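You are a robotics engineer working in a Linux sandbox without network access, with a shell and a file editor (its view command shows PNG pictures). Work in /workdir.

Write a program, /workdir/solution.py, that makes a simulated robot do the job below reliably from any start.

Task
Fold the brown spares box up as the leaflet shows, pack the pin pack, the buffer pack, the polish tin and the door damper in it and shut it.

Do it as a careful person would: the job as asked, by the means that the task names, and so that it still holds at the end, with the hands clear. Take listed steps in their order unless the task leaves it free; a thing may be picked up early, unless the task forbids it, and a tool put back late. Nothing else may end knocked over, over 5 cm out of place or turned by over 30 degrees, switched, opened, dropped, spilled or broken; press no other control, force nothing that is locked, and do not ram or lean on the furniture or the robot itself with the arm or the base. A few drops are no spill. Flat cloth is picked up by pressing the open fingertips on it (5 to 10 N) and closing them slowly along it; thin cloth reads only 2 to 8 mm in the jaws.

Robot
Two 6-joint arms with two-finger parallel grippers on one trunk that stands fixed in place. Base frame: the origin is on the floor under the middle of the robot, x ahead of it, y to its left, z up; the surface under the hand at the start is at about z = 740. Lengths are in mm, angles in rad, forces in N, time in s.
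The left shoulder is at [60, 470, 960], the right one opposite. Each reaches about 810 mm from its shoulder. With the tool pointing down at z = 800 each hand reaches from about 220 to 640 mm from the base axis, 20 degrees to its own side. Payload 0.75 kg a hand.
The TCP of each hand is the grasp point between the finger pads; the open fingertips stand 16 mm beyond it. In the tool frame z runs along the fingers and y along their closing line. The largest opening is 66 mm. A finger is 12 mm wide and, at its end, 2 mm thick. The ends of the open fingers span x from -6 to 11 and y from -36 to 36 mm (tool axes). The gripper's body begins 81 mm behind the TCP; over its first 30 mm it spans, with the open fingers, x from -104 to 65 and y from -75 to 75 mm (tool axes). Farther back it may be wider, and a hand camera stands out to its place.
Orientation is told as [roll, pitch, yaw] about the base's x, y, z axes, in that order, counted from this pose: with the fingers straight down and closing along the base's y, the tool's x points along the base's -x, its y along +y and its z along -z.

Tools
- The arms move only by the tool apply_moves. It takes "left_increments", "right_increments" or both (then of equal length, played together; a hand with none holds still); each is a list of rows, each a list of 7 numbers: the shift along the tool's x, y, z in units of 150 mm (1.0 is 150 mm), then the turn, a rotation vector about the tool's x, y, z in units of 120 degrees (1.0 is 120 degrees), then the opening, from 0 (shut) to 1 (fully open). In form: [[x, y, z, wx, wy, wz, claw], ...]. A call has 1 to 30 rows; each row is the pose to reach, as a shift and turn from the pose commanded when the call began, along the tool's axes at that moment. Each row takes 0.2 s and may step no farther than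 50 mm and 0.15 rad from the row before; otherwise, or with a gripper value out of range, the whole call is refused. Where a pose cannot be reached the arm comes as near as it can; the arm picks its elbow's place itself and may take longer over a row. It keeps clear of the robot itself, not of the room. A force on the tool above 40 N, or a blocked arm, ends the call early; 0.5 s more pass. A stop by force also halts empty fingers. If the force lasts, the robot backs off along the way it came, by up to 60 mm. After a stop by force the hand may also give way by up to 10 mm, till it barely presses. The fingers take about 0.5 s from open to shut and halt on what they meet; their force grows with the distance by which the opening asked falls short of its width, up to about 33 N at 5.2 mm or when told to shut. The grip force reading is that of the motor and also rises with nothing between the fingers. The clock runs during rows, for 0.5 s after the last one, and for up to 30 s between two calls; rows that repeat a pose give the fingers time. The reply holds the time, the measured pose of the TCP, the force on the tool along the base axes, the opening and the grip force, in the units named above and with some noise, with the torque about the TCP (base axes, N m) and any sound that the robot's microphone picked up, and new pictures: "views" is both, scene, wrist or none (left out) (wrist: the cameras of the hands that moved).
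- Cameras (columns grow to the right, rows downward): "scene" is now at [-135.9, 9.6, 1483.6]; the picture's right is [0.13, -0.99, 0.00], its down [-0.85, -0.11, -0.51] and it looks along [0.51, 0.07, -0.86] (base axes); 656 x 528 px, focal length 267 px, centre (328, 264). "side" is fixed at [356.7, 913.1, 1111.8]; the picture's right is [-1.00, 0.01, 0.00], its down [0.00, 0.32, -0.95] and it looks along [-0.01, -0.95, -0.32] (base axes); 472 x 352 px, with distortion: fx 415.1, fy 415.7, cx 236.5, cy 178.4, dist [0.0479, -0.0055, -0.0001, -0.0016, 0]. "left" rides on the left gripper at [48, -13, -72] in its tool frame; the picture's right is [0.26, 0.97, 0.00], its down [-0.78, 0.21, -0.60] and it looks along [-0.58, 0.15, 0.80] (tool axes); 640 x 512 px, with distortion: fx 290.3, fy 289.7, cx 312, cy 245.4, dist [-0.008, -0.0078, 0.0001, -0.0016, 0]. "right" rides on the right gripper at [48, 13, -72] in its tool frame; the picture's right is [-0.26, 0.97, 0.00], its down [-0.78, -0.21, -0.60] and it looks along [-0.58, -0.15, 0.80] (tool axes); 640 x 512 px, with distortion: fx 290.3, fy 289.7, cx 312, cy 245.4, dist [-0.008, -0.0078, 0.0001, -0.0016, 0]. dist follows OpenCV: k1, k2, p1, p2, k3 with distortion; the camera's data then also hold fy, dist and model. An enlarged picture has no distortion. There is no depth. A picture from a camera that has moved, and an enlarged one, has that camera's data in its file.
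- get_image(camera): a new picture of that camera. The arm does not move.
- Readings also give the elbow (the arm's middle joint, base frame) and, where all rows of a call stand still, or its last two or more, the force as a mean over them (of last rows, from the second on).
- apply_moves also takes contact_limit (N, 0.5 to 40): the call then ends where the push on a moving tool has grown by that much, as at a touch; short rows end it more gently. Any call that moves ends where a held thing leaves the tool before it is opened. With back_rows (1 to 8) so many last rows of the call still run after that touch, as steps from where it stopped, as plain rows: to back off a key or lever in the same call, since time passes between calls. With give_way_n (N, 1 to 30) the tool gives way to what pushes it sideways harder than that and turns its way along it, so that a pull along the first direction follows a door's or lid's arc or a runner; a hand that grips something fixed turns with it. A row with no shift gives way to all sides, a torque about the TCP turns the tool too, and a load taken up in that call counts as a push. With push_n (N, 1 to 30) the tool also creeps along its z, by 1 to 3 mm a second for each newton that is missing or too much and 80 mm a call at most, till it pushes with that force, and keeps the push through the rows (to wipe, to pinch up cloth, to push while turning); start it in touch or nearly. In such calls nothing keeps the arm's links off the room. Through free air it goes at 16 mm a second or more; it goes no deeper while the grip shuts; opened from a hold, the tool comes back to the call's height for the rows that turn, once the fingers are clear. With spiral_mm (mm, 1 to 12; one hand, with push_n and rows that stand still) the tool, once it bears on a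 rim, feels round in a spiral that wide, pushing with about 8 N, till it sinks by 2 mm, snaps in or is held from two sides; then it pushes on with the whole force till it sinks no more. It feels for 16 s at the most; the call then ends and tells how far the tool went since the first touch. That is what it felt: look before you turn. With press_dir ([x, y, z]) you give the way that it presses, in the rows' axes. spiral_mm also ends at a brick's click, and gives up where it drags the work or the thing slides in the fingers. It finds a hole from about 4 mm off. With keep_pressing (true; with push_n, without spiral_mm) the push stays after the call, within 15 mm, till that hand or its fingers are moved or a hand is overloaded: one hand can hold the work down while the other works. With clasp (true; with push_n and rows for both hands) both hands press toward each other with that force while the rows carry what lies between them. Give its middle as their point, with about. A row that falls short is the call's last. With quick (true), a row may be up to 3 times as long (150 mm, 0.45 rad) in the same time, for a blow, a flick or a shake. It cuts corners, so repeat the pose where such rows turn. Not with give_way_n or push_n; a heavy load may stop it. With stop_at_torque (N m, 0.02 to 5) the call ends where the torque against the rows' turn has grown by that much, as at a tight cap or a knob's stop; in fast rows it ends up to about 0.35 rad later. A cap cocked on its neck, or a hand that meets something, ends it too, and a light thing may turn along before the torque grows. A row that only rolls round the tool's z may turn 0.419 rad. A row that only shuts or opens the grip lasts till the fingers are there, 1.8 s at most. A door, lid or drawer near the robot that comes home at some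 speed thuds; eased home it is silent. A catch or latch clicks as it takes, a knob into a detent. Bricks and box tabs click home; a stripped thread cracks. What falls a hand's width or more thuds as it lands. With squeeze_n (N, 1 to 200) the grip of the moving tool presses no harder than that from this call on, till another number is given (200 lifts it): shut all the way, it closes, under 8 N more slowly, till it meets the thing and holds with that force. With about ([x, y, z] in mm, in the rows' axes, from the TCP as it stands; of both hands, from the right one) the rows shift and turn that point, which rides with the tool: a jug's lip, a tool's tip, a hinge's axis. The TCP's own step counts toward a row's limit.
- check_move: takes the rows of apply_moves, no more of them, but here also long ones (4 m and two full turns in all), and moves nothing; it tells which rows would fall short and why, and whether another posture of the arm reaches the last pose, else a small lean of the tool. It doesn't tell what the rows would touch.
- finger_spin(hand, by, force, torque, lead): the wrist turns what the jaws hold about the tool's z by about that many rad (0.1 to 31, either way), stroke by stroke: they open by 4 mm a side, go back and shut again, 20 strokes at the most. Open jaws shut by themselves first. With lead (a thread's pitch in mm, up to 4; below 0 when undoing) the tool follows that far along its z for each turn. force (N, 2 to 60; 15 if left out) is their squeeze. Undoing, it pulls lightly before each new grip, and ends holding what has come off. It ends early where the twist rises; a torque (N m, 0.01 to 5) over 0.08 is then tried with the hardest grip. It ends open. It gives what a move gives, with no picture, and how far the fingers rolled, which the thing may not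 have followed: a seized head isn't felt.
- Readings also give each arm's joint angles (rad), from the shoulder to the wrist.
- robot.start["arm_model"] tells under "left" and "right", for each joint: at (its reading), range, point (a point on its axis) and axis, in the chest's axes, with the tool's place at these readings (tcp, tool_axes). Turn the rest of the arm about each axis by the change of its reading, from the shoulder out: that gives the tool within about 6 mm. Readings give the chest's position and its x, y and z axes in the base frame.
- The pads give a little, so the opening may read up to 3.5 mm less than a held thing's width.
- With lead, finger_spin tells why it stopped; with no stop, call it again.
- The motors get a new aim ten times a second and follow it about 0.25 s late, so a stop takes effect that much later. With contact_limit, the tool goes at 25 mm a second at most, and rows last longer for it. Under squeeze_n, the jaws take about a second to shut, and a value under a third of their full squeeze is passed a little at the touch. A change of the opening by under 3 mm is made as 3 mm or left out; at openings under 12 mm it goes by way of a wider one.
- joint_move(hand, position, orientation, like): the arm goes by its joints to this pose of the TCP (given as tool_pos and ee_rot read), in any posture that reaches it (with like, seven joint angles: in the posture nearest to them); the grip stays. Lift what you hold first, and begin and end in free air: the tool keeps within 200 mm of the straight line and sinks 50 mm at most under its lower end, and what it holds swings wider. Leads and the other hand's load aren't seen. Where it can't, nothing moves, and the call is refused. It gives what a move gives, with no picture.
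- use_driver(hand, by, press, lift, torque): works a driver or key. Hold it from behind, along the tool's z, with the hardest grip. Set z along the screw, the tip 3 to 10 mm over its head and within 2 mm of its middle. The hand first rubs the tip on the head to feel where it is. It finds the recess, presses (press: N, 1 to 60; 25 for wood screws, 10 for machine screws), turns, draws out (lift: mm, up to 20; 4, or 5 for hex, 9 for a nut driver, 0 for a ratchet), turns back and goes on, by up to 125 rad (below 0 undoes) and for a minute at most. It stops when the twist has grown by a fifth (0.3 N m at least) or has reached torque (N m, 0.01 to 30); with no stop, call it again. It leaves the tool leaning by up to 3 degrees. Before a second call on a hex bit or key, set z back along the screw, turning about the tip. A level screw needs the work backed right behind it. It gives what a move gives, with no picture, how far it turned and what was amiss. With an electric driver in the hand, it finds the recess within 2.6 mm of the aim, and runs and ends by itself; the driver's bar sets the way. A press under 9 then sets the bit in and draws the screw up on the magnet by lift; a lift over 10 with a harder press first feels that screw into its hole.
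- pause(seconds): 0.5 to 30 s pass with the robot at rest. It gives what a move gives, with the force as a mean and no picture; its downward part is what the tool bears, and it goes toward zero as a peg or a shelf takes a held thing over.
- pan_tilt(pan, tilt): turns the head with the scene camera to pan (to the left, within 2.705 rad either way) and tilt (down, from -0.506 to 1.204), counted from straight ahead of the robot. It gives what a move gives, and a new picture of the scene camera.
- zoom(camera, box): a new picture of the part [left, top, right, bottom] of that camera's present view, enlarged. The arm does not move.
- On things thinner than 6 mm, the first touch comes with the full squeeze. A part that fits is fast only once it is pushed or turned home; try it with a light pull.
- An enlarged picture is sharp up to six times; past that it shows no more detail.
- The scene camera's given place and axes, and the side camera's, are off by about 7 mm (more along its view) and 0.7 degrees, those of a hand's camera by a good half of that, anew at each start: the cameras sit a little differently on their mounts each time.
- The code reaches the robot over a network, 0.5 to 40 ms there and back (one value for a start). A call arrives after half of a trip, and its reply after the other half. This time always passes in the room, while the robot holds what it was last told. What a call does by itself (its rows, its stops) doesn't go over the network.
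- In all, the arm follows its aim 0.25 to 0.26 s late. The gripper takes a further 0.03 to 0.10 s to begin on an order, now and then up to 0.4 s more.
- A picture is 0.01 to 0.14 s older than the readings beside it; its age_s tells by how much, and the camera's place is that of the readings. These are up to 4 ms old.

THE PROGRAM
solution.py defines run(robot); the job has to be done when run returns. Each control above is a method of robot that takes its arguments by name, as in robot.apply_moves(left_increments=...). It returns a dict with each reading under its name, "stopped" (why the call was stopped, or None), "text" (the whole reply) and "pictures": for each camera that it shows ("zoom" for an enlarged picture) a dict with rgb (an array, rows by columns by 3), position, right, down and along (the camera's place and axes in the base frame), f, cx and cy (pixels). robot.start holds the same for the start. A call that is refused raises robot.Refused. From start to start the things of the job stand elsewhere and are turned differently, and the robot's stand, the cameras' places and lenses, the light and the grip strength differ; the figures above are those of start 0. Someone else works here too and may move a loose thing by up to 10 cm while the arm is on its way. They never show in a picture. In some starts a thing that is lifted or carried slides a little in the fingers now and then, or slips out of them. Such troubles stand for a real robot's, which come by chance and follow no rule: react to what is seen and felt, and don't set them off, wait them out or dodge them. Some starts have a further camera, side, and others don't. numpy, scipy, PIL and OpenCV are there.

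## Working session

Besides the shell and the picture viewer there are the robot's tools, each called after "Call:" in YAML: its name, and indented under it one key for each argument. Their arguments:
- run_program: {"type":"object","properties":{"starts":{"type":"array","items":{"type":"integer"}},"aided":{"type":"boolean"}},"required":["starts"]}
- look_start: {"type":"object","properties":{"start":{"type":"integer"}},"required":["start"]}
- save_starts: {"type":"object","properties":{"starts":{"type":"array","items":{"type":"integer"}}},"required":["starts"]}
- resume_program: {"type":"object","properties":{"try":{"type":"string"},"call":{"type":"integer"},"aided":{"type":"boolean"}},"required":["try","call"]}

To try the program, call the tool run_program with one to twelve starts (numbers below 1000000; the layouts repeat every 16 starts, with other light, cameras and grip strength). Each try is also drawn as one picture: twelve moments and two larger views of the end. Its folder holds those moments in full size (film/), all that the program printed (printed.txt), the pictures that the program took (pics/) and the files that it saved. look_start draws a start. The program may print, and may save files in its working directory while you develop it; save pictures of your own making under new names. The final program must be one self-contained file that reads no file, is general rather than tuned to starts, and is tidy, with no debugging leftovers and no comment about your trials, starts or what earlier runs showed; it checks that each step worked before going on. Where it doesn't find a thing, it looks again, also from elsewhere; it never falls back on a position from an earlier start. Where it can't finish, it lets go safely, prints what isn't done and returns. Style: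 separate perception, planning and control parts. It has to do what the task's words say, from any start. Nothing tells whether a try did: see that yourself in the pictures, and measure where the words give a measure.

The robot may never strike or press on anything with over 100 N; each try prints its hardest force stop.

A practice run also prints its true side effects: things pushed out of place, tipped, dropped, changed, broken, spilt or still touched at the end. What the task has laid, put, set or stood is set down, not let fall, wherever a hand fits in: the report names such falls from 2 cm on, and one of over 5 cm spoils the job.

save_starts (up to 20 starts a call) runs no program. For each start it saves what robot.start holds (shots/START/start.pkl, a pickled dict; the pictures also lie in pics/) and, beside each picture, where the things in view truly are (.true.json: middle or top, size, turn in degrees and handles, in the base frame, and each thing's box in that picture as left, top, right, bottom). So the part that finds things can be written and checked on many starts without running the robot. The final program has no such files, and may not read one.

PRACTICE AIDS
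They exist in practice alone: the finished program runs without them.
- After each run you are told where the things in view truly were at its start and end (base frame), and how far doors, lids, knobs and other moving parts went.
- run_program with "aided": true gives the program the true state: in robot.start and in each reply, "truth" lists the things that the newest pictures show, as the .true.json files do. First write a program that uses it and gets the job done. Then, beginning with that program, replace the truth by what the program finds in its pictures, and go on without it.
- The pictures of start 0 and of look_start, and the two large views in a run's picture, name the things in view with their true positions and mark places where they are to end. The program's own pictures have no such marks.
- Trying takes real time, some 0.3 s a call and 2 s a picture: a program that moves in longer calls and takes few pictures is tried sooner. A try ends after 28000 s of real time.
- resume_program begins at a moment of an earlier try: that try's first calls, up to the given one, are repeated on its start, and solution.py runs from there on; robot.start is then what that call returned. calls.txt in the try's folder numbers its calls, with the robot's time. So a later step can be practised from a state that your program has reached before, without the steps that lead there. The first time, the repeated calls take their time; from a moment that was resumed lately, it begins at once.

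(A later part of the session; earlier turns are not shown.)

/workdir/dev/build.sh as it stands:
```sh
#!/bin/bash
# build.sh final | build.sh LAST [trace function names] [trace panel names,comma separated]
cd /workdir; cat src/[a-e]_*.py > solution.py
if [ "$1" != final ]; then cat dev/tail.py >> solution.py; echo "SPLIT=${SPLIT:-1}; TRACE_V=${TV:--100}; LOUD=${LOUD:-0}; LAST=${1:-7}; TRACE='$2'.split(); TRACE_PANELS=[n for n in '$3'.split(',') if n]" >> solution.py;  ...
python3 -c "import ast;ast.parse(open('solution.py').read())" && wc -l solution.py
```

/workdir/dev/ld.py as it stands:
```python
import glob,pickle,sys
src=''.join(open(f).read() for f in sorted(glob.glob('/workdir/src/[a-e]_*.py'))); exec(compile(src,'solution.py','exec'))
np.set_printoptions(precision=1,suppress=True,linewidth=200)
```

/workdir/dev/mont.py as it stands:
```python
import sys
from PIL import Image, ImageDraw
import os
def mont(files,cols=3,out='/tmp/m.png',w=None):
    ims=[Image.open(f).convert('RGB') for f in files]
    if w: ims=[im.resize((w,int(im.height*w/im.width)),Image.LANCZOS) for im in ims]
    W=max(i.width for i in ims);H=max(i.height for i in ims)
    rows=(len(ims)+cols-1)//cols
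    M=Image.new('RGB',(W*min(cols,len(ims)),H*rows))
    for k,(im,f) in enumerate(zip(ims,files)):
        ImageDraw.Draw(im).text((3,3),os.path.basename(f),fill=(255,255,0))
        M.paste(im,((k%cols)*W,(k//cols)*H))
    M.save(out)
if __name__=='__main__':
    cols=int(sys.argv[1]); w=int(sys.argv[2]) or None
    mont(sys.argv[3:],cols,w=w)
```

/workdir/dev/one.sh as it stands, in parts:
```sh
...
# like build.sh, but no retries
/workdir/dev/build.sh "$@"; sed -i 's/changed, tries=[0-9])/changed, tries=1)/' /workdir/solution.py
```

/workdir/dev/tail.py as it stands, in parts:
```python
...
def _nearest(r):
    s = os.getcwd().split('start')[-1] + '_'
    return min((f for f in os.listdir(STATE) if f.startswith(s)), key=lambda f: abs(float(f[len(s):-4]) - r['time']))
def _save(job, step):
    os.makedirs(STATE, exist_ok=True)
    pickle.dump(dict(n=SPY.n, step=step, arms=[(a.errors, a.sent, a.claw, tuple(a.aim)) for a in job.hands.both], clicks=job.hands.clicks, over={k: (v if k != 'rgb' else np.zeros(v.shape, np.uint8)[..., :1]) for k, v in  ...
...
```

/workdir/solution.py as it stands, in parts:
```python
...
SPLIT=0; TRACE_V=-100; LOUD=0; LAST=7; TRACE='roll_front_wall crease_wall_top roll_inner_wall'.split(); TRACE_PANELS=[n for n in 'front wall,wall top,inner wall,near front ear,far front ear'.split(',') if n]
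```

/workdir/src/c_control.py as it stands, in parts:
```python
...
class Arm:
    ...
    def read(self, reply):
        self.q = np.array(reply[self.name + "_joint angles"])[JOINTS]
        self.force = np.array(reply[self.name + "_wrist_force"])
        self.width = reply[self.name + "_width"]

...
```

```bash
cd /workdir; cat src/b_sight.py | sed -n 215,420p
```

```text
    spread = vec(12, 12, 1, *([0.04] * 6 + [4] * 3 + [0.007] * 3) * 2)
    x = np.zeros(len(spread))
    for reaches in ((45, 32, 22, 14, 9, 6, 4, 3), (16, 10, 6, 4, 3, 3)):
        (errors, box), measured = unpack(x), []
        for arm, q, picture in views:
            corrected = copy(picture)
            corrected.p, corrected.R = arm.camera(picture, q, errors[arm.name])
            place = camera_place(corrected, box, reaches)
            if place:
                measured.append(((arm, q, picture), box.R.T @ (place[0] - box.p), box.R.T @ place[1]))
        fit = least_squares(misfit, x, x_scale=spread, loss="soft_l1", f_scale=2)
        x = fit.x
    counts = [sum(view[0].name == name for view, _, _ in measured) for name in ("left", "right")]
    if min(counts) < 4 or np.median(np.abs(fit.fun[len(x):])) > 1.5:
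        raise Trouble("the hands' cameras do not agree on where the blank lies")
    return unpack(x)


class Room:
    """The table top: its near edge, and how far it is from each place to the rim and to what stands on it."""

    def __init__(self, picture, blank):
        rgb = PLAN.view(picture, picture.colours)
        off_card = PLAN.distance(PLAN.cover([blank.corners(name) for name in PANELS]))
        ratio = np.nan_to_num(rgb / np.nanmedian(rgb[(off_card > 12) & (off_card < 60)], 0))
        light = ratio.mean(2)
        grey = (light > 0.68) & (light < 1.24) & (np.ptp(ratio, axis=2) < 0.17 * light)
        parts = ndimage.label(ndimage.binary_opening(grey, np.ones((5, 5))))[0]
        table = np.isin(parts, parts[(off_card < 20) & (parts > 0)])
        self.edge = np.percentile([PLAN.x[column, 0].min() for column in table.T if column.sum() > 40], 20)
        table |= (off_card < 10) & (PLAN.x >= self.edge)
        parts = ndimage.label(PLAN.cover([PLAN.points[table]]) & (light > 1.24) & (off_card > 4))[0]
        large = np.flatnonzero(np.bincount(parts.ravel())[1:] > 400) + 1
        self.standing = PLAN.cover([PLAN.points[parts == part] for part in large])
        table = ndimage.binary_fill_holes(ndimage.grey_closing(np.uint8(table), size=(25, 25))) & ~self.standing
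        self.to_rim, self.to_standing = PLAN.distance(~table), PLAN.distance(self.standing)
        self.searched = np.logical_or.accumulate(table[::-1])[::-1]

    def depth(self, y):
        """How far out the table is clear."""
        return np.min(PLAN.x[:, 0], where=self.standing[:, PLAN.index((0, y, 0))[1]], initial=PLAN.x.max())


def true_colours(picture, room, grid):
    """The colours of the cells, without the cast that the grey table has in this picture."""
    rgb = PLAN.view(picture, picture.colours)[room.searched]
    grey = rgb[np.abs(excess(rgb[:, 0], rgb[:, 2])) < 0.15]
    tint = np.median(grey / grey.mean(1, keepdims=True).clip(1), 0) if len(grey) else 1
    return grid.view(picture, picture.colours) / tint


def thing_evidence(picture, room, grid, colour, others):
    """For each cell, from -1 to 1: how much it looks like a part of a thing of that colour, or of its white label."""
    red, green, blue = cv2.split(true_colours(picture, room, grid))
    known = np.isfinite(green) & ~grid.cover([picture.cast(other.body(6), grid.z) for other in others])
    if not known.any():
        return np.zeros(known.shape)
    ground = cv2.medianBlur(np.uint8(np.where(known, green, np.median(green[known]))), int(50 / grid.size) * 2 + 1)
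    white = (green > 1.2 * ground) & (excess(red, blue) < 0.14)
    masks = {"red": excess(red, green) > 0.2,
             "green": (excess(green, red) > 0.06) & (excess(green, blue) > 0.03),
             "blue": (excess(blue, red) > 0.14) & (excess(blue, green) > 0.06)}

    def close_to(mask):
        return cv2.blur(np.float32(mask & known), (int(56 / grid.size),) * 2) > 0.02

    if colour == "white":
        part = white & ~close_to(masks["green"] | masks["blue"])
    else:
        part = masks[colour] | white & close_to(masks[colour])
    return ndimage.grey_closing(2.0 * part - 1, size=int(6 / grid.size) * 2 + 1) * known


def thing_pattern(picture, thing, size):
    """What a thing's top and the ground about it should add to the score, as this camera sees them."""
    kind = thing.kind
    base, top = thing.shape(kind.length - size, kind.width - size), thing.p + Z * kind.height
    grid = Grid(top, 66, 66, size)
    face, body = (grid.cover([picture.cast(np.vstack([base + Z * kind.height, base + Z * low]), top[2])])
                  for low in (kind.height - kind.band, 0))
    around = (grid.distance(body) <= 6) & ~body
    return face / face.sum() - 0.5 * around / around.sum()


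def best_match(picture, room, kind, centre, reach, others=()):
    """The likeliest pose of a thing that lies flat within reach of a point, and its score, which is 1.5 at most."""
    thing = Thing(kind, vec(*picture.p[:2], TABLE), 0)
    grid, yaws = Grid(vec(*centre[:2], TABLE + kind.height), *reach, 3), range(0, 180, 15)
    for _ in range(2):
        evidence = thing_evidence(picture, room, grid, kind.colour, others)
        over_table = room.searched[PLAN.index(grid.points)] & room.searched[PLAN.index(picture.cast(grid.points, TABLE))]
        patterns = {yaw: thing_pattern(picture, thing._replace(yaw=yaw), grid.size)
                    for yaw in ([0] if thing.round else yaws)}
        score, p, yaw = grid.match(np.where(over_table, evidence, np.minimum(evidence, 0)), patterns)
        thing = Thing(kind, vec(*p[:2], TABLE), yaw)
        grid, yaws = Grid(p, 75, 75, 1), range(yaw - 22, yaw + 23, 2)
    return thing, score


def find_things(picture, room):
    """Those of the things that the picture shows."""
    found = {}
    for name, kind in KINDS.items():
        thing, score = best_match(picture, room, kind, (430, -80), (330, 640), found.values())
        if score > (1.2 if kind.colour == "white" else 0.7):
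            found[name] = thing
    return found


def find_again(picture, room, thing):
    """The exact pose of a thing that lies about where it is expected, or None."""
    seen, score = best_match(picture, room, thing.kind, thing.p, (60, 60))
    twist = 0 if thing.round else wrap(2 * (seen.yaw - thing.yaw)) / 2
    if score > 0.9 and norm(seen.p - thing.p) < 14 and abs(twist) < 14:
        return seen._replace(yaw=thing.yaw + twist)


def fit_tumbled(pictures, room, box, kind, near, others):
    """The pose of a thing that lies anyhow near a point, from what it covers in several pictures; or None."""
    grid, views = Grid(near, 120, 120, 2), []
    for picture in pictures:
        evidence = thing_evidence(picture, room, grid, kind.colour, others)
        walls = grid.cover([picture.cast(box.corners(name), grid.z) for name in PANELS if box.angles[name] > 60])
        views.append((picture, np.where(walls, np.maximum(evidence, -0.3), evidence)))
    coloured = kind._replace(height=kind.band or kind.height)

    def posed(x):
        return Tumbled(coloured, near + x[:3], to_matrix(x[3:]))

    def misfit(x):
        body = posed(x).body()
        return -sum(evidence[grid.cover([picture.cast(body, grid.z)])].sum() for picture, evidence in views)

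    fit = differential_evolution(misfit, [(-50, 50)] * 2 + [(-20, 35)] + [(-1.6, 1.6)] * 3,
                                 popsize=12, maxiter=120, tol=0.003, seed=0, polish=False)
    return posed(fit.x)._replace(kind=kind) if -fit.fun * grid.size ** 2 > 900 else None


class Sight:
    """Takes pictures with the head's camera and those of the hands, and follows the box in them."""

    TABLE_CORNERS = [vec(x, y, TABLE) for x in (150, 700) for y in (-560, 480)]

    def __init__(self, hands):
        self.hands, self.robot = hands, hands.robot
        self.overview = self.place = None

    def turn_head(self, pan, tilt):
        self.overview = Picture(self.hands.take(self.robot.pan_tilt(pan=pan, tilt=tilt))["pictures"]["scene"])
        self.place = None

    def register(self, blank):
        """Takes the head's camera to be where it must be for the flat blank to lie as given."""
        self.place = camera_place(self.close_up(blank, margin=45), blank, (25, 16, 10, 6, 4, 3, 3))
        if not self.place:
            raise Trouble("the head's camera does not make out the blank")
        self.overview.p, self.overview.R = self.place

    def zoom(self, points):
        pixels, size = self.overview.project(points), vec(*self.overview.rgb.shape[1::-1])
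        half = size / 2 * np.clip(np.max(np.ptp(pixels, axis=0) / size), 1 / 6, 1)
        middle = np.clip((pixels.min(0) + pixels.max(0)) / 2, half, size - half)
        reply = self.robot.zoom(camera="scene", box=np.r_[middle - half, middle + half].astype(int).tolist())
        return Picture(self.hands.take(reply)["pictures"]["zoom"], self.place)

    def table(self):
        return self.zoom(self.TABLE_CORNERS)

    def close_up(self, box, names=PANELS, margin=25):
        corners = np.vstack([box.corners(name) for name in names])
        return self.zoom(np.vstack([corners + margin * (X + Y), corners - margin * (X + Y)]))

    def from_hand(self, arm):
        picture = Picture(self.hands.take(self.robot.get_image(camera=arm.name))["pictures"][arm.name])
        picture.p, picture.R = arm.camera(picture, arm.q, arm.errors)
        return picture

    def search(self, box):
        picture = self.table()
        box = search_box(picture, box, range(0, 360, 4))
        return align(picture, box, ON_TABLE, (12, 8, 5, 4, 3))[0]

    def follow(self, box, *changed):
        """The box as it is now; changed gives sets of hinges that may have moved, with their greatest angles."""
        changed = [hinges for hinges in changed if all(map(box.moves, hinges))]
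        for _ in range(3):
            picture = self.close_up(box.folded({name: 0 for hinges in changed for name in hinges}))
            seen = align(picture, box, ON_TABLE, (24, 16, 10, 6, 4, 3))[0]
            for hinges in changed:
                seen = read_hinges(picture, seen, hinges)
            bent = [name for name in PANELS
                    if abs(seen.angles[name]) > 4 and any(name in group for group in (SAGGING, *changed))]
            seen, fitting, share = align(picture, seen, ON_TABLE, (8, 5, 4, 3), bent)
            if fitting > 60 and share > 0.55:
                return seen
            box = self.search(box)
        raise Trouble("the box is not to be seen")

    def confirm(self, box, hinges=(), within=8):
        """Makes sure that the box has not been moved while the hands were on their way; tells its exact place."""
        seen, fitting, share = align(self.close_up(box), box, ON_TABLE, (12, 8, 5, 3), hinges)
        if share < 0.4 or (fitting > 40 and norm(seen.p - box.p) + 2 * abs(wrap(seen.yaw - box.yaw)) > within):
            raise Trouble("the box has moved")
        return seen if fitting > 40 else box
```

```bash
cd /workdir; tail -25 runs/071_start1/log.txt | cut -c1-200; echo; tail -25 runs/071_start12/log.txt | cut -c1-200; ls state | grep -E '^(1|12)_' | tail -40 | tr '\n' ' '; sed -n '515,522p' runs/071_start1/calls.txt | cut -c1-150;  sed -n '588,594p' runs/071_start12/calls.txt | cut -c1-150
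```

```text
   #2466 carry l pin pack (385,128)->(402,292) tilt 0 roll 0
   #2479 TROUBLE the pin pack has moved @ carry:1428
   #2482 carry l pin pack (384,127)->(402,292) tilt 0 roll 0
   #2495 TROUBLE the pin pack has moved @ carry:1428
   #2497 TROUBLE the box could not be brought within reach @ pack_one:1708 bring:1370
   #2506 carry l pin pack (386,127)->(402,292) tilt 0 roll 0
   #2519 TROUBLE the pin pack has moved @ carry:1428
   #2522 carry l pin pack (383,127)->(402,292) tilt 0 roll 0
   #2535 TROUBLE the pin pack has moved @ carry:1428
   #2538 carry l pin pack (395,129)->(402,292) tilt 0 roll 0
   #2551 TROUBLE the pin pack has moved @ carry:1428
   #2554 carry l pin pack (384,127)->(402,292) tilt 0 roll 0
   #2567 TROUBLE the pin pack has moved @ carry:1428
   #2570 carry l pin pack (383,128)->(402,292) tilt 0 roll 0
   #2583 TROUBLE the pin pack has moved @ carry:1428
   #2586 carry l pin pack (383,127)->(406,292) tilt 0 roll 0
   #2599 TROUBLE the pin pack has moved @ carry:1428
   #2602 carry l pin pack (383,128)->(406,292) tilt 0 roll 0
   #2615 TROUBLE the pin pack has moved @ carry:1428
   #2618 carry l pin pack (384,127)->(406,292) tilt 0 roll 0
   #2631 TROUBLE the pin pack has moved @ carry:1428
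   #2634 carry l pin pack (384,127)->(406,292) tilt 0 roll 0
   #2647 TROUBLE the pin pack has moved @ carry:1428
   #2649 TROUBLE the box could not be brought within reach @ pack_one:1708 bring:1370
FAILED 5 the box could not be brought within reach

   #1687 carry l buffer pack (410,110)->(418,216) tilt 0 roll 0
   #1694 TROUBLE the buffer pack has moved @ carry:1428
   #1697 carry l buffer pack (410,110)->(418,216) tilt 0 roll 0
   #1704 TROUBLE the buffer pack has moved @ carry:1428
   #1706 TROUBLE the box could not be brought within reach @ pack_one:1708 bring:1370
   #1710 carry l buffer pack (410,110)->(418,216) tilt 0 roll 0
   #1717 TROUBLE the buffer pack has moved @ carry:1428
   #1720 carry l buffer pack (410,110)->(418,216) tilt 0 roll 0
   #1727 TROUBLE the buffer pack has moved @ carry:1428
   #1730 carry l buffer pack (410,110)->(418,216) tilt 0 roll 0
   #1737 TROUBLE the buffer pack has moved @ carry:1428
   #1740 carry l buffer pack (410,110)->(418,216) tilt 0 roll 0
   #1747 TROUBLE the buffer pack has moved @ carry:1428
   #1750 carry l buffer pack (410,110)->(418,216) tilt 0 roll 0
   #1757 TROUBLE the buffer pack has moved @ carry:1428
   #1760 carry l buffer pack (409,110)->(418,216) tilt 0 roll 0
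   #1767 TROUBLE the buffer pack has moved @ carry:1428
   #1770 carry l buffer pack (410,110)->(418,216) tilt 0 roll 0
   #1777 TROUBLE the buffer pack has moved @ carry:1428
   #1780 carry l buffer pack (410,110)->(418,216) tilt 0 roll 0
   #1787 TROUBLE the buffer pack has moved @ carry:1428
   #1790 carry l buffer pack (410,110)->(418,216) tilt 0 roll 0
   #1797 TROUBLE the buffer pack has moved @ carry:1428
   #1799 TROUBLE the box could not be brought within reach @ pack_one:1708 bring:1370
FAILED 5 the box could not be brought within reach
12_591.6.pkl 12_614.4.pkl 12_615.4.pkl 12_616.5.pkl 12_629.2.pkl 12_696.4.pkl 12_741.8.pkl 12_761.5.pkl 12_818.4.pkl 12_851.6.pkl 1_1062.5.pkl 1_1144.5.pkl 1_1145.5.pkl 1_119.2.pkl 1_120.2.pkl 1_122.8.pkl 1_123.9.pkl 1_315.4.pkl 1_355.9.pkl 1_402.6.pkl 1_403.6.pkl 1_439.6.pkl 1_448.4.pkl 1_449.4.pkl 1_477.1.pkl 1_481.9.pkl 1_511.4.pkl 1_516.4.pkl 1_542.1.pkl 1_549.4.pkl 1_578.6.pkl 1_579.6.pkl 1_614.9.pkl 1_684.9.pkl 1_697.8.pkl 1_745.0.pkl 1_755.5.pkl 1_891.2.pkl 1_892.2.pkl 1_986.4.pkl 515 824.5 s apply_moves
516 827.6 s apply_moves
517 828.3 s joint_move
518 829.1 s joint_move
519 829.1 s zoom
520 829.4 s zoom
521 829.7 s zoom
522 833.1 s apply_moves
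588 928.4 s apply_moves
589 931.6 s apply_moves
590 932.4 s joint_move
591 933.1 s joint_move
592 933.1 s zoom
593 933.4 s zoom
594 933.8 s zoom
```

```bash
cd /workdir; cat src/c_control.py
```

```text
# ---------------------------------------------------------------- control

OPEN = 66.0
TIP = vec(2, 0, 16)
DOWN = np.diag([-1.0, 1.0, -1.0])
JOINTS = [0, 1, 3, 4, 5, 6]
STIFFNESS = vec(160, 185, 310, 70, 150, 15)
REACH = 582.0

# The point between the fingertips, the tool's axes, the opening and the push; None leaves one as it is.
Aim = namedtuple("Aim", "p R w F", defaults=(None,) * 4)


class Chain:
    """Kinematics of one arm, up to the point between the fingertips."""

    def __init__(self, model, chest):
        self.home = np.array(model["at"])[JOINTS]
        self.limits = np.array(model["range"])[JOINTS].T
        self.points = np.array(model["point"])[JOINTS] + chest
        self.axes = np.array([unit(axis) for axis in np.array(model["axis"])[JOINTS]])
        self.tool = squared_up(np.array(model["tool_axes"]).T)
        self.tip = np.array(model["tcp"]) + chest + self.tool @ TIP

    def links(self, q):
        R, t = np.eye(3), ZERO
        points, axes = [], []
        for point, axis, angle in zip(self.points, self.axes, q - self.home):
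            points.append(R @ point + t)
            axes.append(R @ axis)
            Q = spin(axis, angle)
            R, t = R @ Q, t + R @ (point - Q @ point)
        return R @ self.tip + t, R @ self.tool, np.array(points), np.array(axes)

    def pose(self, q):
        return self.links(q)[:2]

    def jacobian(self, q):
        p, R, points, axes = self.links(q)
        return p, R, np.vstack([np.cross(axes, p - points).T, axes.T])

    def solve(self, p, R, seed):
        q, weight = np.array(seed, float), vec(1, 1, 1, 200, 200, 200)
        for _ in range(60):
            at, Q, J = self.jacobian(q)
            error = np.r_[p - at, to_vector(R @ Q.T)] * weight
            if np.abs(error).max() < 0.02:
                break
            J = J * weight[:, None]
            step = np.linalg.solve(J.T @ J + 4 * np.eye(6), J.T @ error)
            q += step * min(1, 0.4 / np.abs(step).max())
        return q, np.abs(error).max()

    def slack(self, q):
        """By how much the command must lead each joint to move it down and up its scale."""
        p, R, P, axes = self.links(q)
        masses = [((P[1] + P[2]) / 2, 0.8), ((P[2] + P[3]) / 2, 0.4), ((P[3] + P[4]) / 2, 0.25),
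                  (P[5], 0.1), (p + R @ vec(-17, 0, -126), 0.6)]
        load = [sum(axes[j] @ cross(c - P[j], -Z) * m * 0.00981 for c, m in masses[j - 1:]) for j in (1, 2)]
        return vec(-3, -9 - 5.7 * load[0], -3 - 3.3 * load[1], -2, -6, -5) / 1000, vec(3, -3, 0, 4, 5, 4) / 1000


class Arm:
    """One arm: its readings, the errors of its joints and camera, and what it was last told."""

    def __init__(self, start, name):
        self.name, self.side = name, 1 if name == "left" else -1
        chest = vec(*start["chest position"])
        self.shoulder = chest + vec(60, 470 * self.side, 0)
        self.chain = Chain(start["arm_model"][name], chest)
        self.errors = np.zeros(12)
        self.read(start)
        self.sent, self.claw = self.q, min(OPEN, self.width)
        self.rebase()

    @property
    def offset(self):
        return self.errors[:6]

    def read(self, reply):
        self.q = np.array(reply[self.name + "_joint angles"])[JOINTS]
        self.force = np.array(reply[self.name + "_wrist_force"])
        self.width = reply[self.name + "_width"]

    def pose(self):
        return self.chain.pose(self.q + self.offset)

    def camera(self, picture, q, errors):
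        """The true place of the hand's camera, given the one that the readings tell."""
        (p0, R0), (p1, R1) = self.chain.pose(q), self.chain.pose(q + errors[:6])
        return p1 + R1 @ (R0.T @ (picture.p - p0) + errors[6:9]), R1 @ R0.T @ picture.R @ to_matrix(errors[9:])

    def rebase(self):
        self.aim = Aim(*self.pose(), self.claw, ZERO)

    def to_wrist(self, p, R):
        return p - R @ (TIP + 200 * Z) - self.shoulder

    def reaches(self, p, R, reach=REACH):
        """Whether a pose lies within that reach of the wrist, and the shoulder has play left to bear down."""
        wrist = self.to_wrist(p, R)
        stretch = norm(wrist)
        return 240 < stretch < reach and np.degrees(np.arcsin(wrist[2] / stretch) + np.arccos(stretch / 606)) > 13.5

    def within_reach(self, p, R, reach=596):
        """The point itself, or else the nearest at its height that the arm reaches."""
        wrist = self.to_wrist(p, R)
        return p - level(wrist) * max(0, norm(wrist[:2]) - np.sqrt(max(reach ** 2 - wrist[2] ** 2, 0)))

    def joints(self, p, R, seed):
        q, miss = self.chain.solve(p, R, seed + self.offset)
        if miss > 1 or q[2] < 0:
            raise Trouble(f"a pose is out of the {self.name} arm's reach")
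        return q - self.offset

    def posture(self, p, R):
        """The joint angles for a pose, with the elbow up and the forearm not turned over."""
        options = []
        for roll in (0, 2, -2):
            q, miss = self.chain.solve(p, R, vec(0.7, 0.33, 1.72, 0, 0.89, roll))
            q[5] = (q[5] + np.pi) % (2 * np.pi) - np.pi
            options.append((miss + abs(q[3]) + 10 * (q[2] < 0), q - self.offset))
        return min(options, key=lambda option: option[0])[1]

    def strain(self, q, F):
        """How far the commands must lie beyond the joints to push with the force F."""
        return self.chain.jacobian(q + self.offset)[2][:3].T @ F / 1000 / STIFFNESS

    def plan(self, aims, step, swing):
        """Joint commands and openings that lead through the aims in spite of friction."""
        last, rows = self.aim, []
        q = self.joints(last.p, last.R, self.q)
        reached = q if last.F.any() else self.q
        base = self.sent - self.strain(q, last.F)
        for aim in aims:
            aim = Aim(*[old if new is None else new for old, new in zip(last, aim)])
            w = to_vector(last.R.T @ aim.R)
            n = int(np.ceil(max(norm(aim.p - last.p) / step, norm(w) / swing, norm(aim.F - last.F) / 5, 0.01)))
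            for f in np.arange(1, n + 1) / n:
                q = self.joints(last.p + f * (aim.p - last.p), last.R @ to_matrix(f * w), q)
                change = q - reached
                moves = np.abs(change) > vec(1, 1, 1.5, 3, 3, 4) / 1000
                low, high = self.chain.slack(q)
                new = np.where(moves, q + np.where(change > 0, high, low), base)
                strain = self.strain(q, last.F + f * (aim.F - last.F))
                if moves[1] and abs(new[1] - base[1] - change[1]) > 0.015:
                    # The shoulder turns back: its slack is taken up in a row of its own.
                    base[1] = new[1] - change[1]
                    rows.append((base + strain, rows[-1][1] if rows else last.w))
                base, reached = new, np.where(moves, q, reached)
                rows.append((base + strain, last.w + f * (aim.w - last.w)))
            last = aim
        self.aim = last
        return rows

    def route(self, p, R, w=None, floor=lambda p: 0):
        """Aims along a line that keeps above the floor, with the wrist turning the way its joints allow."""
        first, last = self.joints(self.aim.p, self.aim.R, self.q), self.posture(p, R)
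        n = int(max(np.abs(last - first).max() / 0.13, norm(p - self.aim.p) / 38)) + 1
        aims = []
        for f in np.arange(1, n) / n:
            at, Q = self.aim.p + f * (p - self.aim.p), self.chain.pose(first + f * (last - first) + self.offset)[1]
            at[2] = max(at[2], floor(at))
            aims.append(Aim(self.within_reach(at, Q), Q))
        return aims + [Aim(p, R, w)]


class Hands:
    """Moves both arms, keeping count of the poses that they were told."""

    def __init__(self, robot):
        self.robot = robot
        self.left, self.right = self.both = [Arm(robot.start, name) for name in ("left", "right")]
        self.adrift = True
        self.clicks = 0

    def take(self, reply):
        for arm in self.both:
            if arm.name + "_joint angles" in reply:
                arm.read(reply)
        self.clicks += sum(line.count("click") for line in reply["text"].splitlines() if "heard" in line)
        return reply

    def wait(self, seconds):
        self.take(self.robot.pause(seconds=seconds))

    def resync(self):
        """After a stop, tells each arm its aim outright, so that the count of what it was told is true again."""
        for arm in self.both if self.adrift else ():
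            q = arm.posture(arm.aim.p, arm.aim.R)
            p, R = arm.chain.pose(q)
            self.take(self.robot.joint_move(hand=arm.name, position=(p - R @ TIP).tolist(),
                                            orientation=Rotation.from_matrix(R @ DOWN).as_euler("xyz").tolist(),
                                            like=np.insert(q, 2, 0).tolist()))
            arm.sent = q
        self.adrift = False

    @staticmethod
    def divided(arm, script):
        """The commands within the joints' limits, in steps that the robot accepts."""
        rows, q0, w0 = [], arm.sent, arm.claw
        for q, w in script:
            q = np.clip(q, arm.chain.limits[0] + 0.03, arm.chain.limits[1] - 0.03)
            (p0, R0), (p1, R1) = arm.chain.pose(q0), arm.chain.pose(q)
            n = int(np.ceil(max(norm(p1 - p0) / 43, norm(to_vector(R0.T @ R1)) / 0.14, 0.01)))
            rows += [(q0 + (q - q0) * i / n, w0 + (w - w0) * i / n) for i in range(1, n + 1)]
            q0, w0 = q, w
        return rows

    @staticmethod
    def increments(arm, rows):
        p0, R0 = arm.chain.pose(arm.sent)
        poses = [(*arm.chain.pose(q), w) for q, w in rows]
        return [np.r_[R0.T @ (p - R @ TIP - p0 + R0 @ TIP) / 150, to_vector(R0.T @ R) / np.radians(120),
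                      np.clip(w / OPEN, 0, 1)].tolist() for p, R, w in poses]

    def play(self, scripts, rest=0, **options):
        """Sends joint commands as rows, followed by so many rows at rest."""
        scripts = {arm: self.divided(arm, script) for arm, script in scripts.items()}
        count = max(map(len, scripts.values())) + rest
        for first in range(0, count, 30):
            parts = {arm: [rows[min(i, len(rows) - 1)] for i in range(first, min(first + 30, count))]
                     for arm, rows in scripts.items()}
            call = {arm.name + "_increments": self.increments(arm, rows) for arm, rows in parts.items()}
            reply = self.take(self.robot.apply_moves(**call, **options))
            for arm, rows in parts.items():
                arm.sent, arm.claw = rows[-1]
            astray = [arm for arm in self.both if reply["stopped"] or f"{arm.name} hand out of reach" in reply["text"]]
            if astray:
                self.adrift = True
                for arm in astray:
                    arm.sent = arm.q
                    arm.rebase()
                reason = reply["stopped"] or "a hand fell short of its aim"
                raise (Slip if "left the tool" in reason else Trouble)(reason)

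    def move(self, paths, step=20, swing=0.1, **options):
        self.play({arm: arm.plan(aims, step, swing) for arm, aims in paths.items()}, **options)

    def settle(self, *arms, within=1.0):
        """Takes out what error friction has left."""
        for _ in range(4):
            scripts = {}
            for arm in arms:
                if norm(arm.pose()[0] - arm.aim.p) > within:
                    error = arm.joints(arm.aim.p, arm.aim.R, arm.q) - arm.q
                    low, high = arm.chain.slack(arm.q)
                    lead = np.where(error > 0, np.maximum(high, arm.sent - arm.q), np.minimum(low, arm.sent - arm.q))
                    moves = np.abs(error) > vec(1, 1, 1.5, 3, 3, 6) / 1000
                    scripts[arm] = [(np.where(moves, arm.q + lead + error, arm.sent), arm.claw)]
            if scripts:
                self.play(scripts)

    def grip(self, arm, squeeze, aim=Aim(w=0)):
        """Shuts the fingers; tells their opening once they have come to rest."""
        self.move({arm: [aim]}, rest=3, squeeze_n=squeeze)
        for _ in range(6):
            before = arm.width
            self.wait(0.5)
            if before - arm.width < 0.6:
                break
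        return arm.width

    def bear(self, arm, force, tries=4):
        """Makes a fingertip that rests on something press straight down with this force."""
        for _ in range(tries):
            error = arm.force - force * Z
            if abs(error[2]) < 3 and norm(error[:2]) < 6:
                break
            error *= (0.6, 0.6, 0.9)
            self.play({arm: [(arm.sent + arm.strain(arm.q, error * min(1, 12 / norm(error))), arm.claw)]}, rest=2)
        arm.aim = arm.aim._replace(p=arm.pose()[0], F=-force * Z)

    def relax(self, *arms):
        pushing = [arm for arm in arms if arm.aim.F.any()]
        if pushing:
            self.move({arm: [Aim(F=ZERO)] for arm in pushing})
        for arm in arms:
            arm.rebase()

    def rise(self, *arms, height=TABLE + 115):
        self.relax(*arms)
        paths = {arm: [Aim(arm.within_reach(vec(*arm.aim.p[:2], height), arm.aim.R))]
                 for arm in arms if arm.aim.p[2] < height - 10}
        if paths:
            self.move(paths)
```

```bash
cd /workdir; grep -E "STEP|mark" runs/071_start1/log.txt | tail -4; grep -E "STEP|mark" runs/071_start12/log.txt | tail -4;  grep -E "STEP|mark|TROUBLE" runs/071_start10/log.txt | tail -14 | cut -c1-170; sed -n '/STEP 5/,+14p' runs/071_start1/log.txt | cut -c1-170; sed -n '/STEP 5/,+18p' runs/071_start12/log.txt | cut -c1-170; ls -t --full-time state | head -5
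```

```text
STEP 3 roll the front wall in call 336 t 549
   mark 363
STEP 4 fold the back wall up call 424 t 685
STEP 5 pack the things call 454 t 745
STEP 3 roll the front wall in call 394 t 629
   mark 425
STEP 4 fold the back wall up call 481 t 762
STEP 5 pack the things call 505 t 818
   mark 200 far
   mark 247 far
   mark 287 near
STEP 2 fold the ears in call 332 t 550
   mark 333 near back
   mark 354 near front
   mark 374 far back
   mark 394 far front
STEP 3 roll the front wall in call 418 t 696
   mark 452
   mark 509
   #518 TROUBLE stopped in row 8 (left hand): the force on the tool passed its limit at 42 N (the readings @ roll_front_wall:1597
   mark 524
   #532 TROUBLE stopped in row 8 (left hand): the force on the tool passed its limit at 46 N (the readings @ roll_front_wall:1597
STEP 5 pack the things call 454 t 745
   #456 tow (407,-66,179)->(365,40)
   #471 carry l polish tin (564,119)->(400,-2) tilt 12 roll 0
   #499 carry l pin pack (298,272)->(401,60) tilt 0 roll 0
   #513 stopped in row 10 (left hand): the held thing left the tool; the commanded pose is now the measured one
   #514 TROUBLE stopped in row 10 (left hand): the held thing left the tool; the commanded pose is now the @ carry:1441
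   #526 carry l pin pack (383,127)->(406,292) tilt 0 roll 0
   #539 TROUBLE the pin pack has moved @ carry:1428
   #542 carry l pin pack (383,127)->(402,292) tilt 0 roll 0
   #555 TROUBLE the pin pack has moved @ carry:1428
   #558 carry l pin pack (383,127)->(402,292) tilt 0 roll 0
   #571 TROUBLE the pin pack has moved @ carry:1428
   #574 carry l pin pack (384,127)->(402,292) tilt 0 roll 0
   #587 TROUBLE the pin pack has moved @ carry:1428
   #590 carry l pin pack (384,127)->(402,292) tilt 0 roll 0
STEP 5 pack the things call 505 t 818
   #507 tow (338,-60,181)->(365,40)
   #521 carry l polish tin (220,200)->(403,0) tilt 0 roll 0
   #546 carry l pin pack (409,214)->(404,62) tilt 0 roll 0
   #568 carry l buffer pack (565,213)->(330,64) tilt 0 roll 0
   #586 stopped in row 15 (left hand): the held thing left the tool; the commanded pose is now the measured one
   #586 TROUBLE stopped in row 15 (left hand): the held thing left the tool; the commanded pose is now the @ carry:1441
   #594 carry l buffer pack (410,110)->(418,216) tilt 0 roll 0
   #601 TROUBLE the buffer pack has moved @ carry:1428
   #604 carry l buffer pack (410,110)->(418,216) tilt 0 roll 0
   #611 TROUBLE the buffer pack has moved @ carry:1428
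   #614 carry l buffer pack (410,110)->(418,216) tilt 0 roll 0
   #621 TROUBLE the buffer pack has moved @ carry:1428
   #624 carry l buffer pack (410,110)->(418,216) tilt 0 roll 0
   #631 TROUBLE the buffer pack has moved @ carry:1428
   #634 carry l buffer pack (410,110)->(418,216) tilt 0 roll 0
   #641 TROUBLE the buffer pack has moved @ carry:1428
   #644 carry l buffer pack (410,110)->(418,216) tilt 0 roll 0
   #651 TROUBLE the buffer pack has moved @ carry:1428
total 501060
-rw-r--r-- 1 agent agent 1707294 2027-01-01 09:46:19.938843563 +0000 2_1038.6.pkl
-rw-r--r-- 1 agent agent 1707294 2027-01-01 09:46:19.281301277 +0000 2_1037.6.pkl
-rw-r--r-- 1 agent agent 1707294 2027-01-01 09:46:05.782250732 +0000 0_1066.6.pkl
-rw-r--r-- 1 agent agent 1707294 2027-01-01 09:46:05.118842855 +0000 0_1065.5.pkl
```

```bash
cd /workdir; python3 - <<'E'
s=open('dev/tail.py').read()
s=s.replace("""    s = os.getcwd().split('start')[-1] + '_'
""","""    s = os.getcwd().split('start')[-1] + '_'
    for f in STATES:
        if f.startswith(s): return f + '.pkl'
""")
open('dev/tail.py','w').write(s)
s=open('dev/build.sh').read()
s=s.replace("""echo "SPLIT=""","""echo "STATES='$STATES'.split(); SPLIT=""")
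open('dev/build.sh','w').write(s)
E
export STATES="1_745.0 12_818.4"; export HOOK='
name, near = {1: ("pin pack", vec(365,150,TABLE)), 12: ("buffer pack", vec(390,100,TABLE))}[START]
job.box = job.box.placed(365, 40, 180); job.hands.adrift = True; job.look(); job.find(); job.fallen.add(name)
try: job.recover(name, near)
except Trouble as e: print("RECOVER FAILED", e, loud=True)
'; LOUD=1 dev/build.sh 5
```

```text
2148 solution.py
```

Call:
resume_program:
  try: "071_start1"
  call: 518
  aided: true

```text
start 1: the program ran to its end; ended at 1188 s after 289 calls; force stops 0; side effects: none; picture: runs/072_start1/film.png
truly, at the start (base frame, mm): brown spares box middle [428.0, -180.0, 741.0], turned 144.0 degrees; pin pack middle [264.0, 53.0, 750.0], turned 93.0 degrees; brown spares box inside top [427.0, -182.0, 743.0], turned 144.0 degrees; buffer pack middle [455.0, 206.0, 749.0], turned -80.0 degrees; polish tin middle [558.0, 123.0, 749.0], turned 39.0 degrees; door damper middle [317.0, 166.0, 748.0], turned -116.0 degrees; brown spares box right side middle [330.0, -108.0, 741.0], turned to 0.0 degrees (shut 90.0, open 0.0); brown spares box back wall middle [365.0, -267.0, 741.0], turned to -0.0 degrees (shut 90.0, open 0.0); brown spares box right back ear middle [267.0, -195.0, 741.0], turned to 0.0 degrees (shut 90.0, open 0.0); brown spares box front wall middle [492.0, -94.0, 741.0], turned to -0.0 degrees (shut 90.0, open 0.0); brown spares box right front ear middle [393.0, -22.0, 741.0], turned to -0.0 degrees (shut 90.0, open 0.0); brown spares box wall top middle [509.0, -70.0, 741.0], turned to -0.0 degrees (shut 90.0, open 0.0); brown spares box left side middle [527.0, -252.0, 741.0], turned to 0.0 degrees (shut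 90.0, open 0.0); brown spares box inner wall middle [525.0, -48.0, 741.0], turned to -0.0 degrees (shut 90.0, open 0.0); brown spares box left back ear middle [464.0, -339.0, 741.0], turned to 0.0 degrees (shut 90.0, open 0.0); brown spares box lid middle [305.0, -350.0, 741.0], turned to 0.0 degrees (shut 90.0, open 0.0)
truly, at the end (base frame, mm): brown spares box middle [356.0, 42.0, 741.0], turned 180.0 degrees; pin pack middle [381.0, 239.0, 750.0], turned 60.0 degrees; brown spares box inside top [356.0, 41.0, 743.0], turned 180.0 degrees; buffer pack middle [455.0, 206.0, 749.0], turned -80.0 degrees; polish tin middle [394.0, -2.0, 752.0], turned -18.0 degrees; door damper middle [362.0, 203.0, 748.0], turned -30.0 degrees; brown spares box lid flap middle [355.0, -213.0, 884.0], turned to 1.4 degrees (shut 90.0, open 0.0); brown spares box lid middle [356.0, -140.0, 819.0], turned to 11.0 degrees (shut 90.0, open 0.0); brown spares box right lid wing middle [244.0, -142.0, 821.0], turned to 0.1 degrees (shut 90.0, open 0.0); brown spares box left lid wing middle [467.0, -143.0, 821.0], turned to 0.1 degrees (shut 90.0, open 0.0); brown spares box wall top middle [357.0, 121.0, 793.0], turned to 84.0 degrees (shut 90.0, open 0.0); brown spares box front wall middle [357.0, 124.0, 767.0], turned to 89.5 degrees (shut 90.0, open 0.0); brown spares box right front ear middle [290.0, 121.0, 767.0], turned to 89.6 degrees (shut 90.0, open 0.0); brown spares box inner wall middle [357.0, 117.0, 768.0], turned to 95.2 degrees (shut 90.0, open 0.0); brown spares box left front ear middle [424.0, 120.0, 767.0], turned to 89.6 degrees (shut 90.0, open 0.0)
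truly, parts that move: brown spares box right side turns from 90 (shut) to 0 (open) degrees: 0 at the start, 0 to 155.8 on the way, 90 at the end; brown spares box back wall turns from 90 (shut) to 0 (open) degrees: -0 at the start, -0.2 to 83.3 on the way, 30.7 at the end; brown spares box right back ear turns from 90 (shut) to 0 (open) degrees: 0 at the start, -61.9 to 157.2 on the way, 91.4 at the end; brown spares box front wall turns from 90 (shut) to 0 (open) degrees: -0 at the start, -0 to 90.5 on the way, 89.5 at the end; brown spares box right front ear turns from 90 (shut) to 0 (open) degrees: -0 at the start, -61.9 to 146.7 on the way, 89.6 at the end; brown spares box wall top turns from 90 (shut) to 0 (open) degrees: -0 at the start, -0.1 to 98.3 on the way, 84 at the end; brown spares box left side turns from 90 (shut) to 0 (open) degrees: 0 at the start, 0 to 157.8 on the way, 90 at the end; brown spares box inner wall turns from 90 (shut) to 0 (open) degrees: -0 at the start, -1.6 to 108.7 on the way, 95.2 at the end
   #473 inspect pin pack [376.9 160.9 771.7] L [ 0. -0. -1.] T [ 0.2 -1.   0. ] TUMBLED | truth [371.0, 166.0, 771.0] -81.0 90
   #504 inspect pin pack [396.3 248.  749.1] L [0.5 0.9 0. ] T [-0.1  0.   1. ] flat | truth [390.0, 253.0, 750.0] 59.0 0
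STEP 5 pack the things call 504 t 881
   #511 carry l door damper (368,213)->(331,3) tilt 0 roll 0
   #537 inspect door damper [365.2 215.5 768.8] L [ 0.8 -0.4 -0.4] T [ 0.3 -0.3  0.9] TUMBLED | truth [369.0, 214.0, 748.0] -37.0 0
   #548 TROUBLE the fingers missed the door damper @ lay_flat:1608 take_hold:1555
   #563 inspect door damper [365.4 214.7 767.4] L [ 0.8 -0.4 -0.5] T [0.5 0.9 0.2] TUMBLED | truth [369.0, 214.0, 748.0] -37.0 0
   #570 TROUBLE the fingers missed the door damper @ lay_flat:1608 take_hold:1555
   #585 inspect door damper [365.6 215.4 767.2] L [ 0.8 -0.4 -0.4] T [0.5 0.9 0.1] TUMBLED | truth [369.0, 214.0, 748.0] -37.0 0
   #595 TROUBLE the fingers missed the door damper @ lay_flat:1608 take_hold:1555
   #610 inspect door damper [366.3 216.2 767. ] L [ 0.8 -0.4 -0.4] T [ 0.3 -0.3  0.9] TUMBLED | truth [369.0, 214.0, 748.0] -37.0 0
   #615 TROUBLE the fingers missed the door damper @ lay_flat:1608 take_hold:1555
   #615 TROUBLE the door damper cannot be laid flat @ recover:1581
   #625 carry l door damper (368,213)->(331,3) tilt 0 roll 0
   #651 inspect door damper [367.6 215.7 764.2] L [ 0.8 -0.4 -0.4] T [ 0.2 -0.3  0.9] TUMBLED | truth [369.0, 214.0, 748.0] -37.0 0
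   #659 TROUBLE the fingers missed the door damper @ lay_flat:1608 take_hold:1555
   #698 TROUBLE the door damper is not to be seen @ inspect:1596
FAILED 5 the door damper is not to be seen
```

```bash
cd /workdir; ls runs/072_start1/pics | tail -60 | tr '\n' ' '; echo; sed -n 1,200p src/a_model.py | grep -n -A60 "^Kind" | head -120
```

```text
784_zoom.json 784_zoom.png 785_zoom.json 785_zoom.png 786_zoom.json 786_zoom.png 789_left.json 789_left.png 792_left.json 792_left.png 795_left.json 795_left.png 797_zoom.json 797_zoom.png 798_zoom.json 798_zoom.png 801_left.json 801_left.png 804_left.json 804_left.png 807_left.json 807_left.png 809_zoom.json 809_zoom.png 810_zoom.json 810_zoom.png 813_left.json 813_left.png 816_left.json 816_left.png 819_left.json 819_left.png 822_zoom.json 822_zoom.png 823_zoom.json 823_zoom.png 824_zoom.json 824_zoom.png 828_left.json 828_left.png 831_left.json 831_left.png 835_left.json 835_left.png 839_left.json 839_left.png 842_left.json 842_left.png 846_left.json 846_left.png 850_right.json 850_right.png 853_right.json 853_right.png 858_right.json 858_right.png 862_right.json 862_right.png 865_right.json 865_right.png 
```

View /workdir/runs/072_start1/film.png

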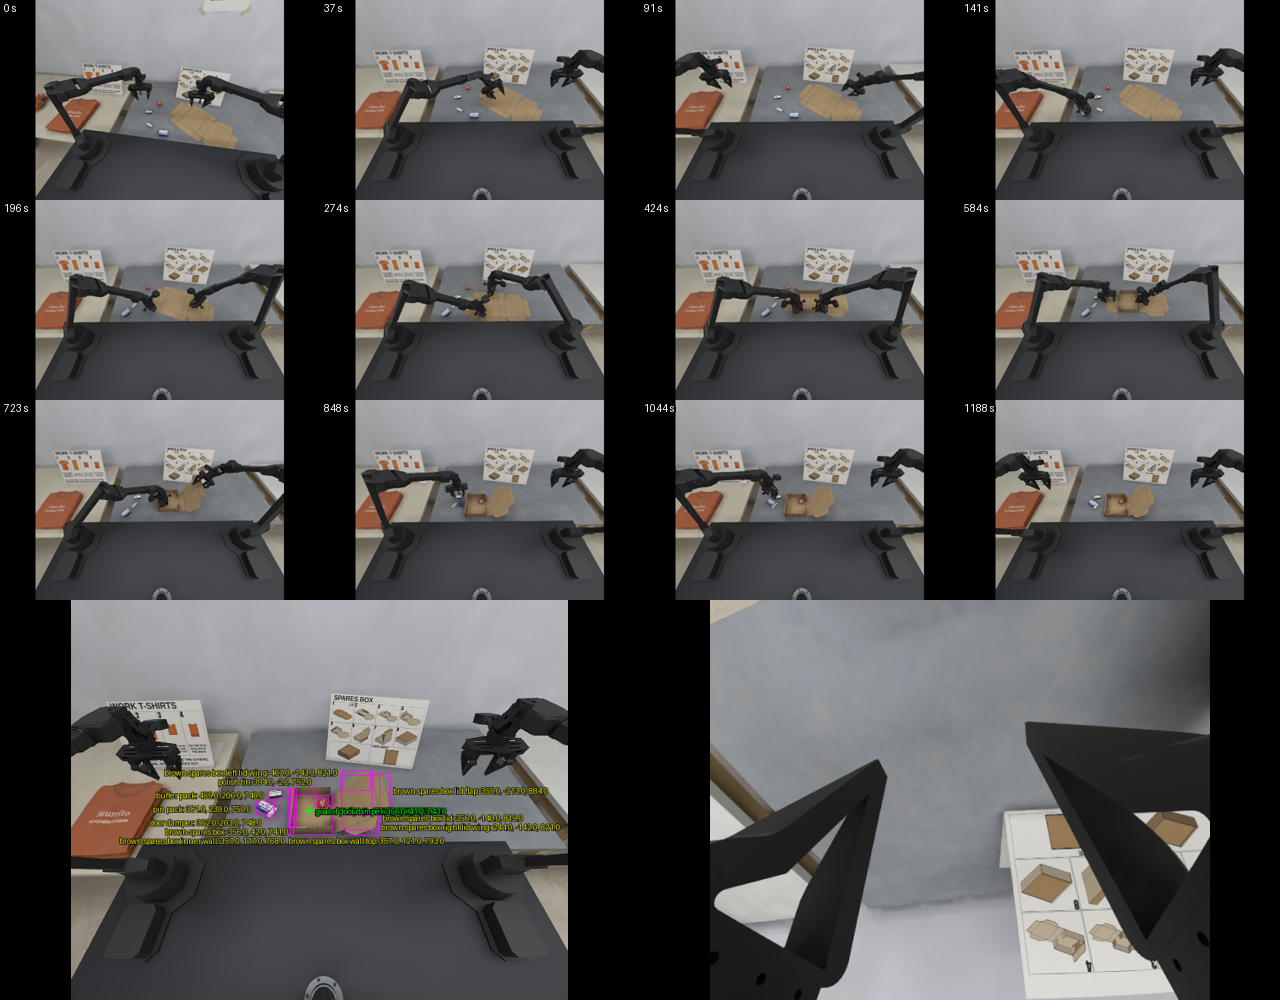

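```bash
cd /workdir; ls runs/072_start1/pics/*.png | xargs -n1 basename | tr '\n' ' ' | cut -c1-900; echo; grep -n "class Thing" -B22 -A62 src/a_model.py
```

```text
575_zoom.png 576_zoom.png 578_zoom.png 579_zoom.png 580_zoom.png 583_left.png 586_left.png 589_left.png 610_zoom.png 611_zoom.png 612_zoom.png 615_left.png 618_left.png 621_left.png 623_zoom.png 624_zoom.png 627_left.png 629_zoom.png 633_left.png 634_zoom.png 637_zoom.png 638_zoom.png 641_left.png 644_zoom.png 645_zoom.png 646_zoom.png 649_left.png 652_left.png 655_left.png 670_zoom.png 671_zoom.png 672_zoom.png 675_left.png 678_left.png 682_left.png 693_zoom.png 694_zoom.png 695_zoom.png 698_left.png 701_left.png 704_left.png 718_zoom.png 719_zoom.png 720_zoom.png 723_left.png 727_left.png 730_left.png 739_zoom.png 740_zoom.png 741_zoom.png 744_left.png 746_zoom.png 749_left.png 750_zoom.png 753_zoom.png 754_zoom.png 757_left.png 760_zoom.png 761_zoom.png 762_zoom.png 765_left.png 769_left.png 772_left.png 784_zoom.png 785_zoom.png 786_zoom.png 789_left.png 792_left.png 795_left.png 797

214-                nearest = np.where(inside & (share > 0), np.minimum(nearest, share), nearest)
215-        return nearest
216-
217-
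218-FLAT = Box(ZERO, np.eye(3))
219-# Creasing a side wall hard may bend its ears backward, down to this angle.
220-LEAST = {name: -60 if name.endswith(" ear") else 0 for name in PANELS}
221-# The hinges that go on giving way under the lid's weight.
222-SAGGING = ("back wall", "lid")
223-# The hinges that are fixed once the tabs are in their slots.
224-LOCKED = {"front wall": 90, "wall top": 85, "inner wall": 95, "near side": 89, "far side": 89,
225-          "near front ear": 90, "far front ear": 90}
226-
227-# Each thing's size, its length with what sticks out at either end, how far its colour runs down its sides,
228-# and its place in the box: u, v and the turn of its long side from v.
229-Kind = namedtuple("Kind", "length width height span colour band place")
230-KINDS = {"polish tin": Kind(47, 47, 19, 47, "red", 7, (-37, 41, 0)),
231-         "pin pack": Kind(62, 40, 20, 62, "blue", 20, (-37, -22, 0)),
232-         "buffer pack": Kind(55, 36, 18, 55, "green", 18, (37, -24, 0)),
233-         "door damper": Kind(52, 20, 17, 86, "white", 0, (33, 36, 90))}
234-
235-
236:class Thing(namedtuple("Thing", "kind p yaw")):
237-    """One of the things to be packed, with the point under its middle and the heading of its long side."""
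238-
239-    @property
240-    def round(self):
241-        return self.kind.length == self.kind.width
242-
243-    def shape(self, length, width):
244-        if self.round:
245-            corners = [polar(0.5, angle) for angle in range(0, 360, 20)]
246-        else:
247-            corners = [(0.5, 0.5), (-0.5, 0.5), (-0.5, -0.5), (0.5, -0.5)]
248-        return self.p + np.multiply(corners, (length, width)) @ turn(Z, self.yaw)[:, :2].T
249-
250-    def footprint(self):
251-        return self.shape(self.kind.span, self.kind.width)
252-
253-    def body(self, margin=0.0):
254-        base = self.shape(self.kind.length + margin, self.kind.width + margin)
255-        return np.vstack([base, base + Z * self.kind.height])
256-
257-
258-class Tumbled(namedtuple("Tumbled", "kind p R")):
259-    """A thing that may lie anyhow, with its middle and the axes of its length, width and height."""
260-
261-    def body(self):
262-        return self.p + (Thing(self.kind, -Z * self.kind.height / 2, 0).body()) @ self.R.T
263-
264-    @property
265-    def flat(self):
266-        return self.body()[:, 2].max() < TABLE + self.kind.height + 12
267-
268-    def seen_from_above(self):
269-        return Thing(self.kind, vec(*self.p[:2], TABLE), np.degrees(np.arctan2(self.R[1, 0], self.R[0, 0])))
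```

```bash
cd /workdir/runs/072_start1/pics; python3 ../../../dev/mont.py 3 430 633_left.png 646_zoom.png 649_left.png 652_left.png 655_left.png 583_left.png; cat ../../../dev/vis.py
```

```text
exec(open('/workdir/dev/ld.py').read())
import json
def pic(f,place=None):
    d=json.load(open(f+'.json')); d['rgb']=cv2.imread(f+'.png')[...,::-1].copy(); return Picture(d,place)
def draw(P,box,reach=3,layer=None):
    im=np.uint8(P.rgb[...,::-1]).copy() if layer is None else cv2.cvtColor(np.uint8(np.clip(np.nan_to_num(layer),0,1)*255),cv2.COLOR_GRAY2BGR)
    pts=box.edges()[0]
    for x,y in P.project(pts[outline(P,box)[0]]): cv2.circle(im,(int(x),int(y)),1,(0,0,255),-1)
    for x,y in P.project(pts[find_outline(P,box,reach)[0]]): cv2.circle(im,(int(x),int(y)),1,(0,255,0),-1)
    return im
```

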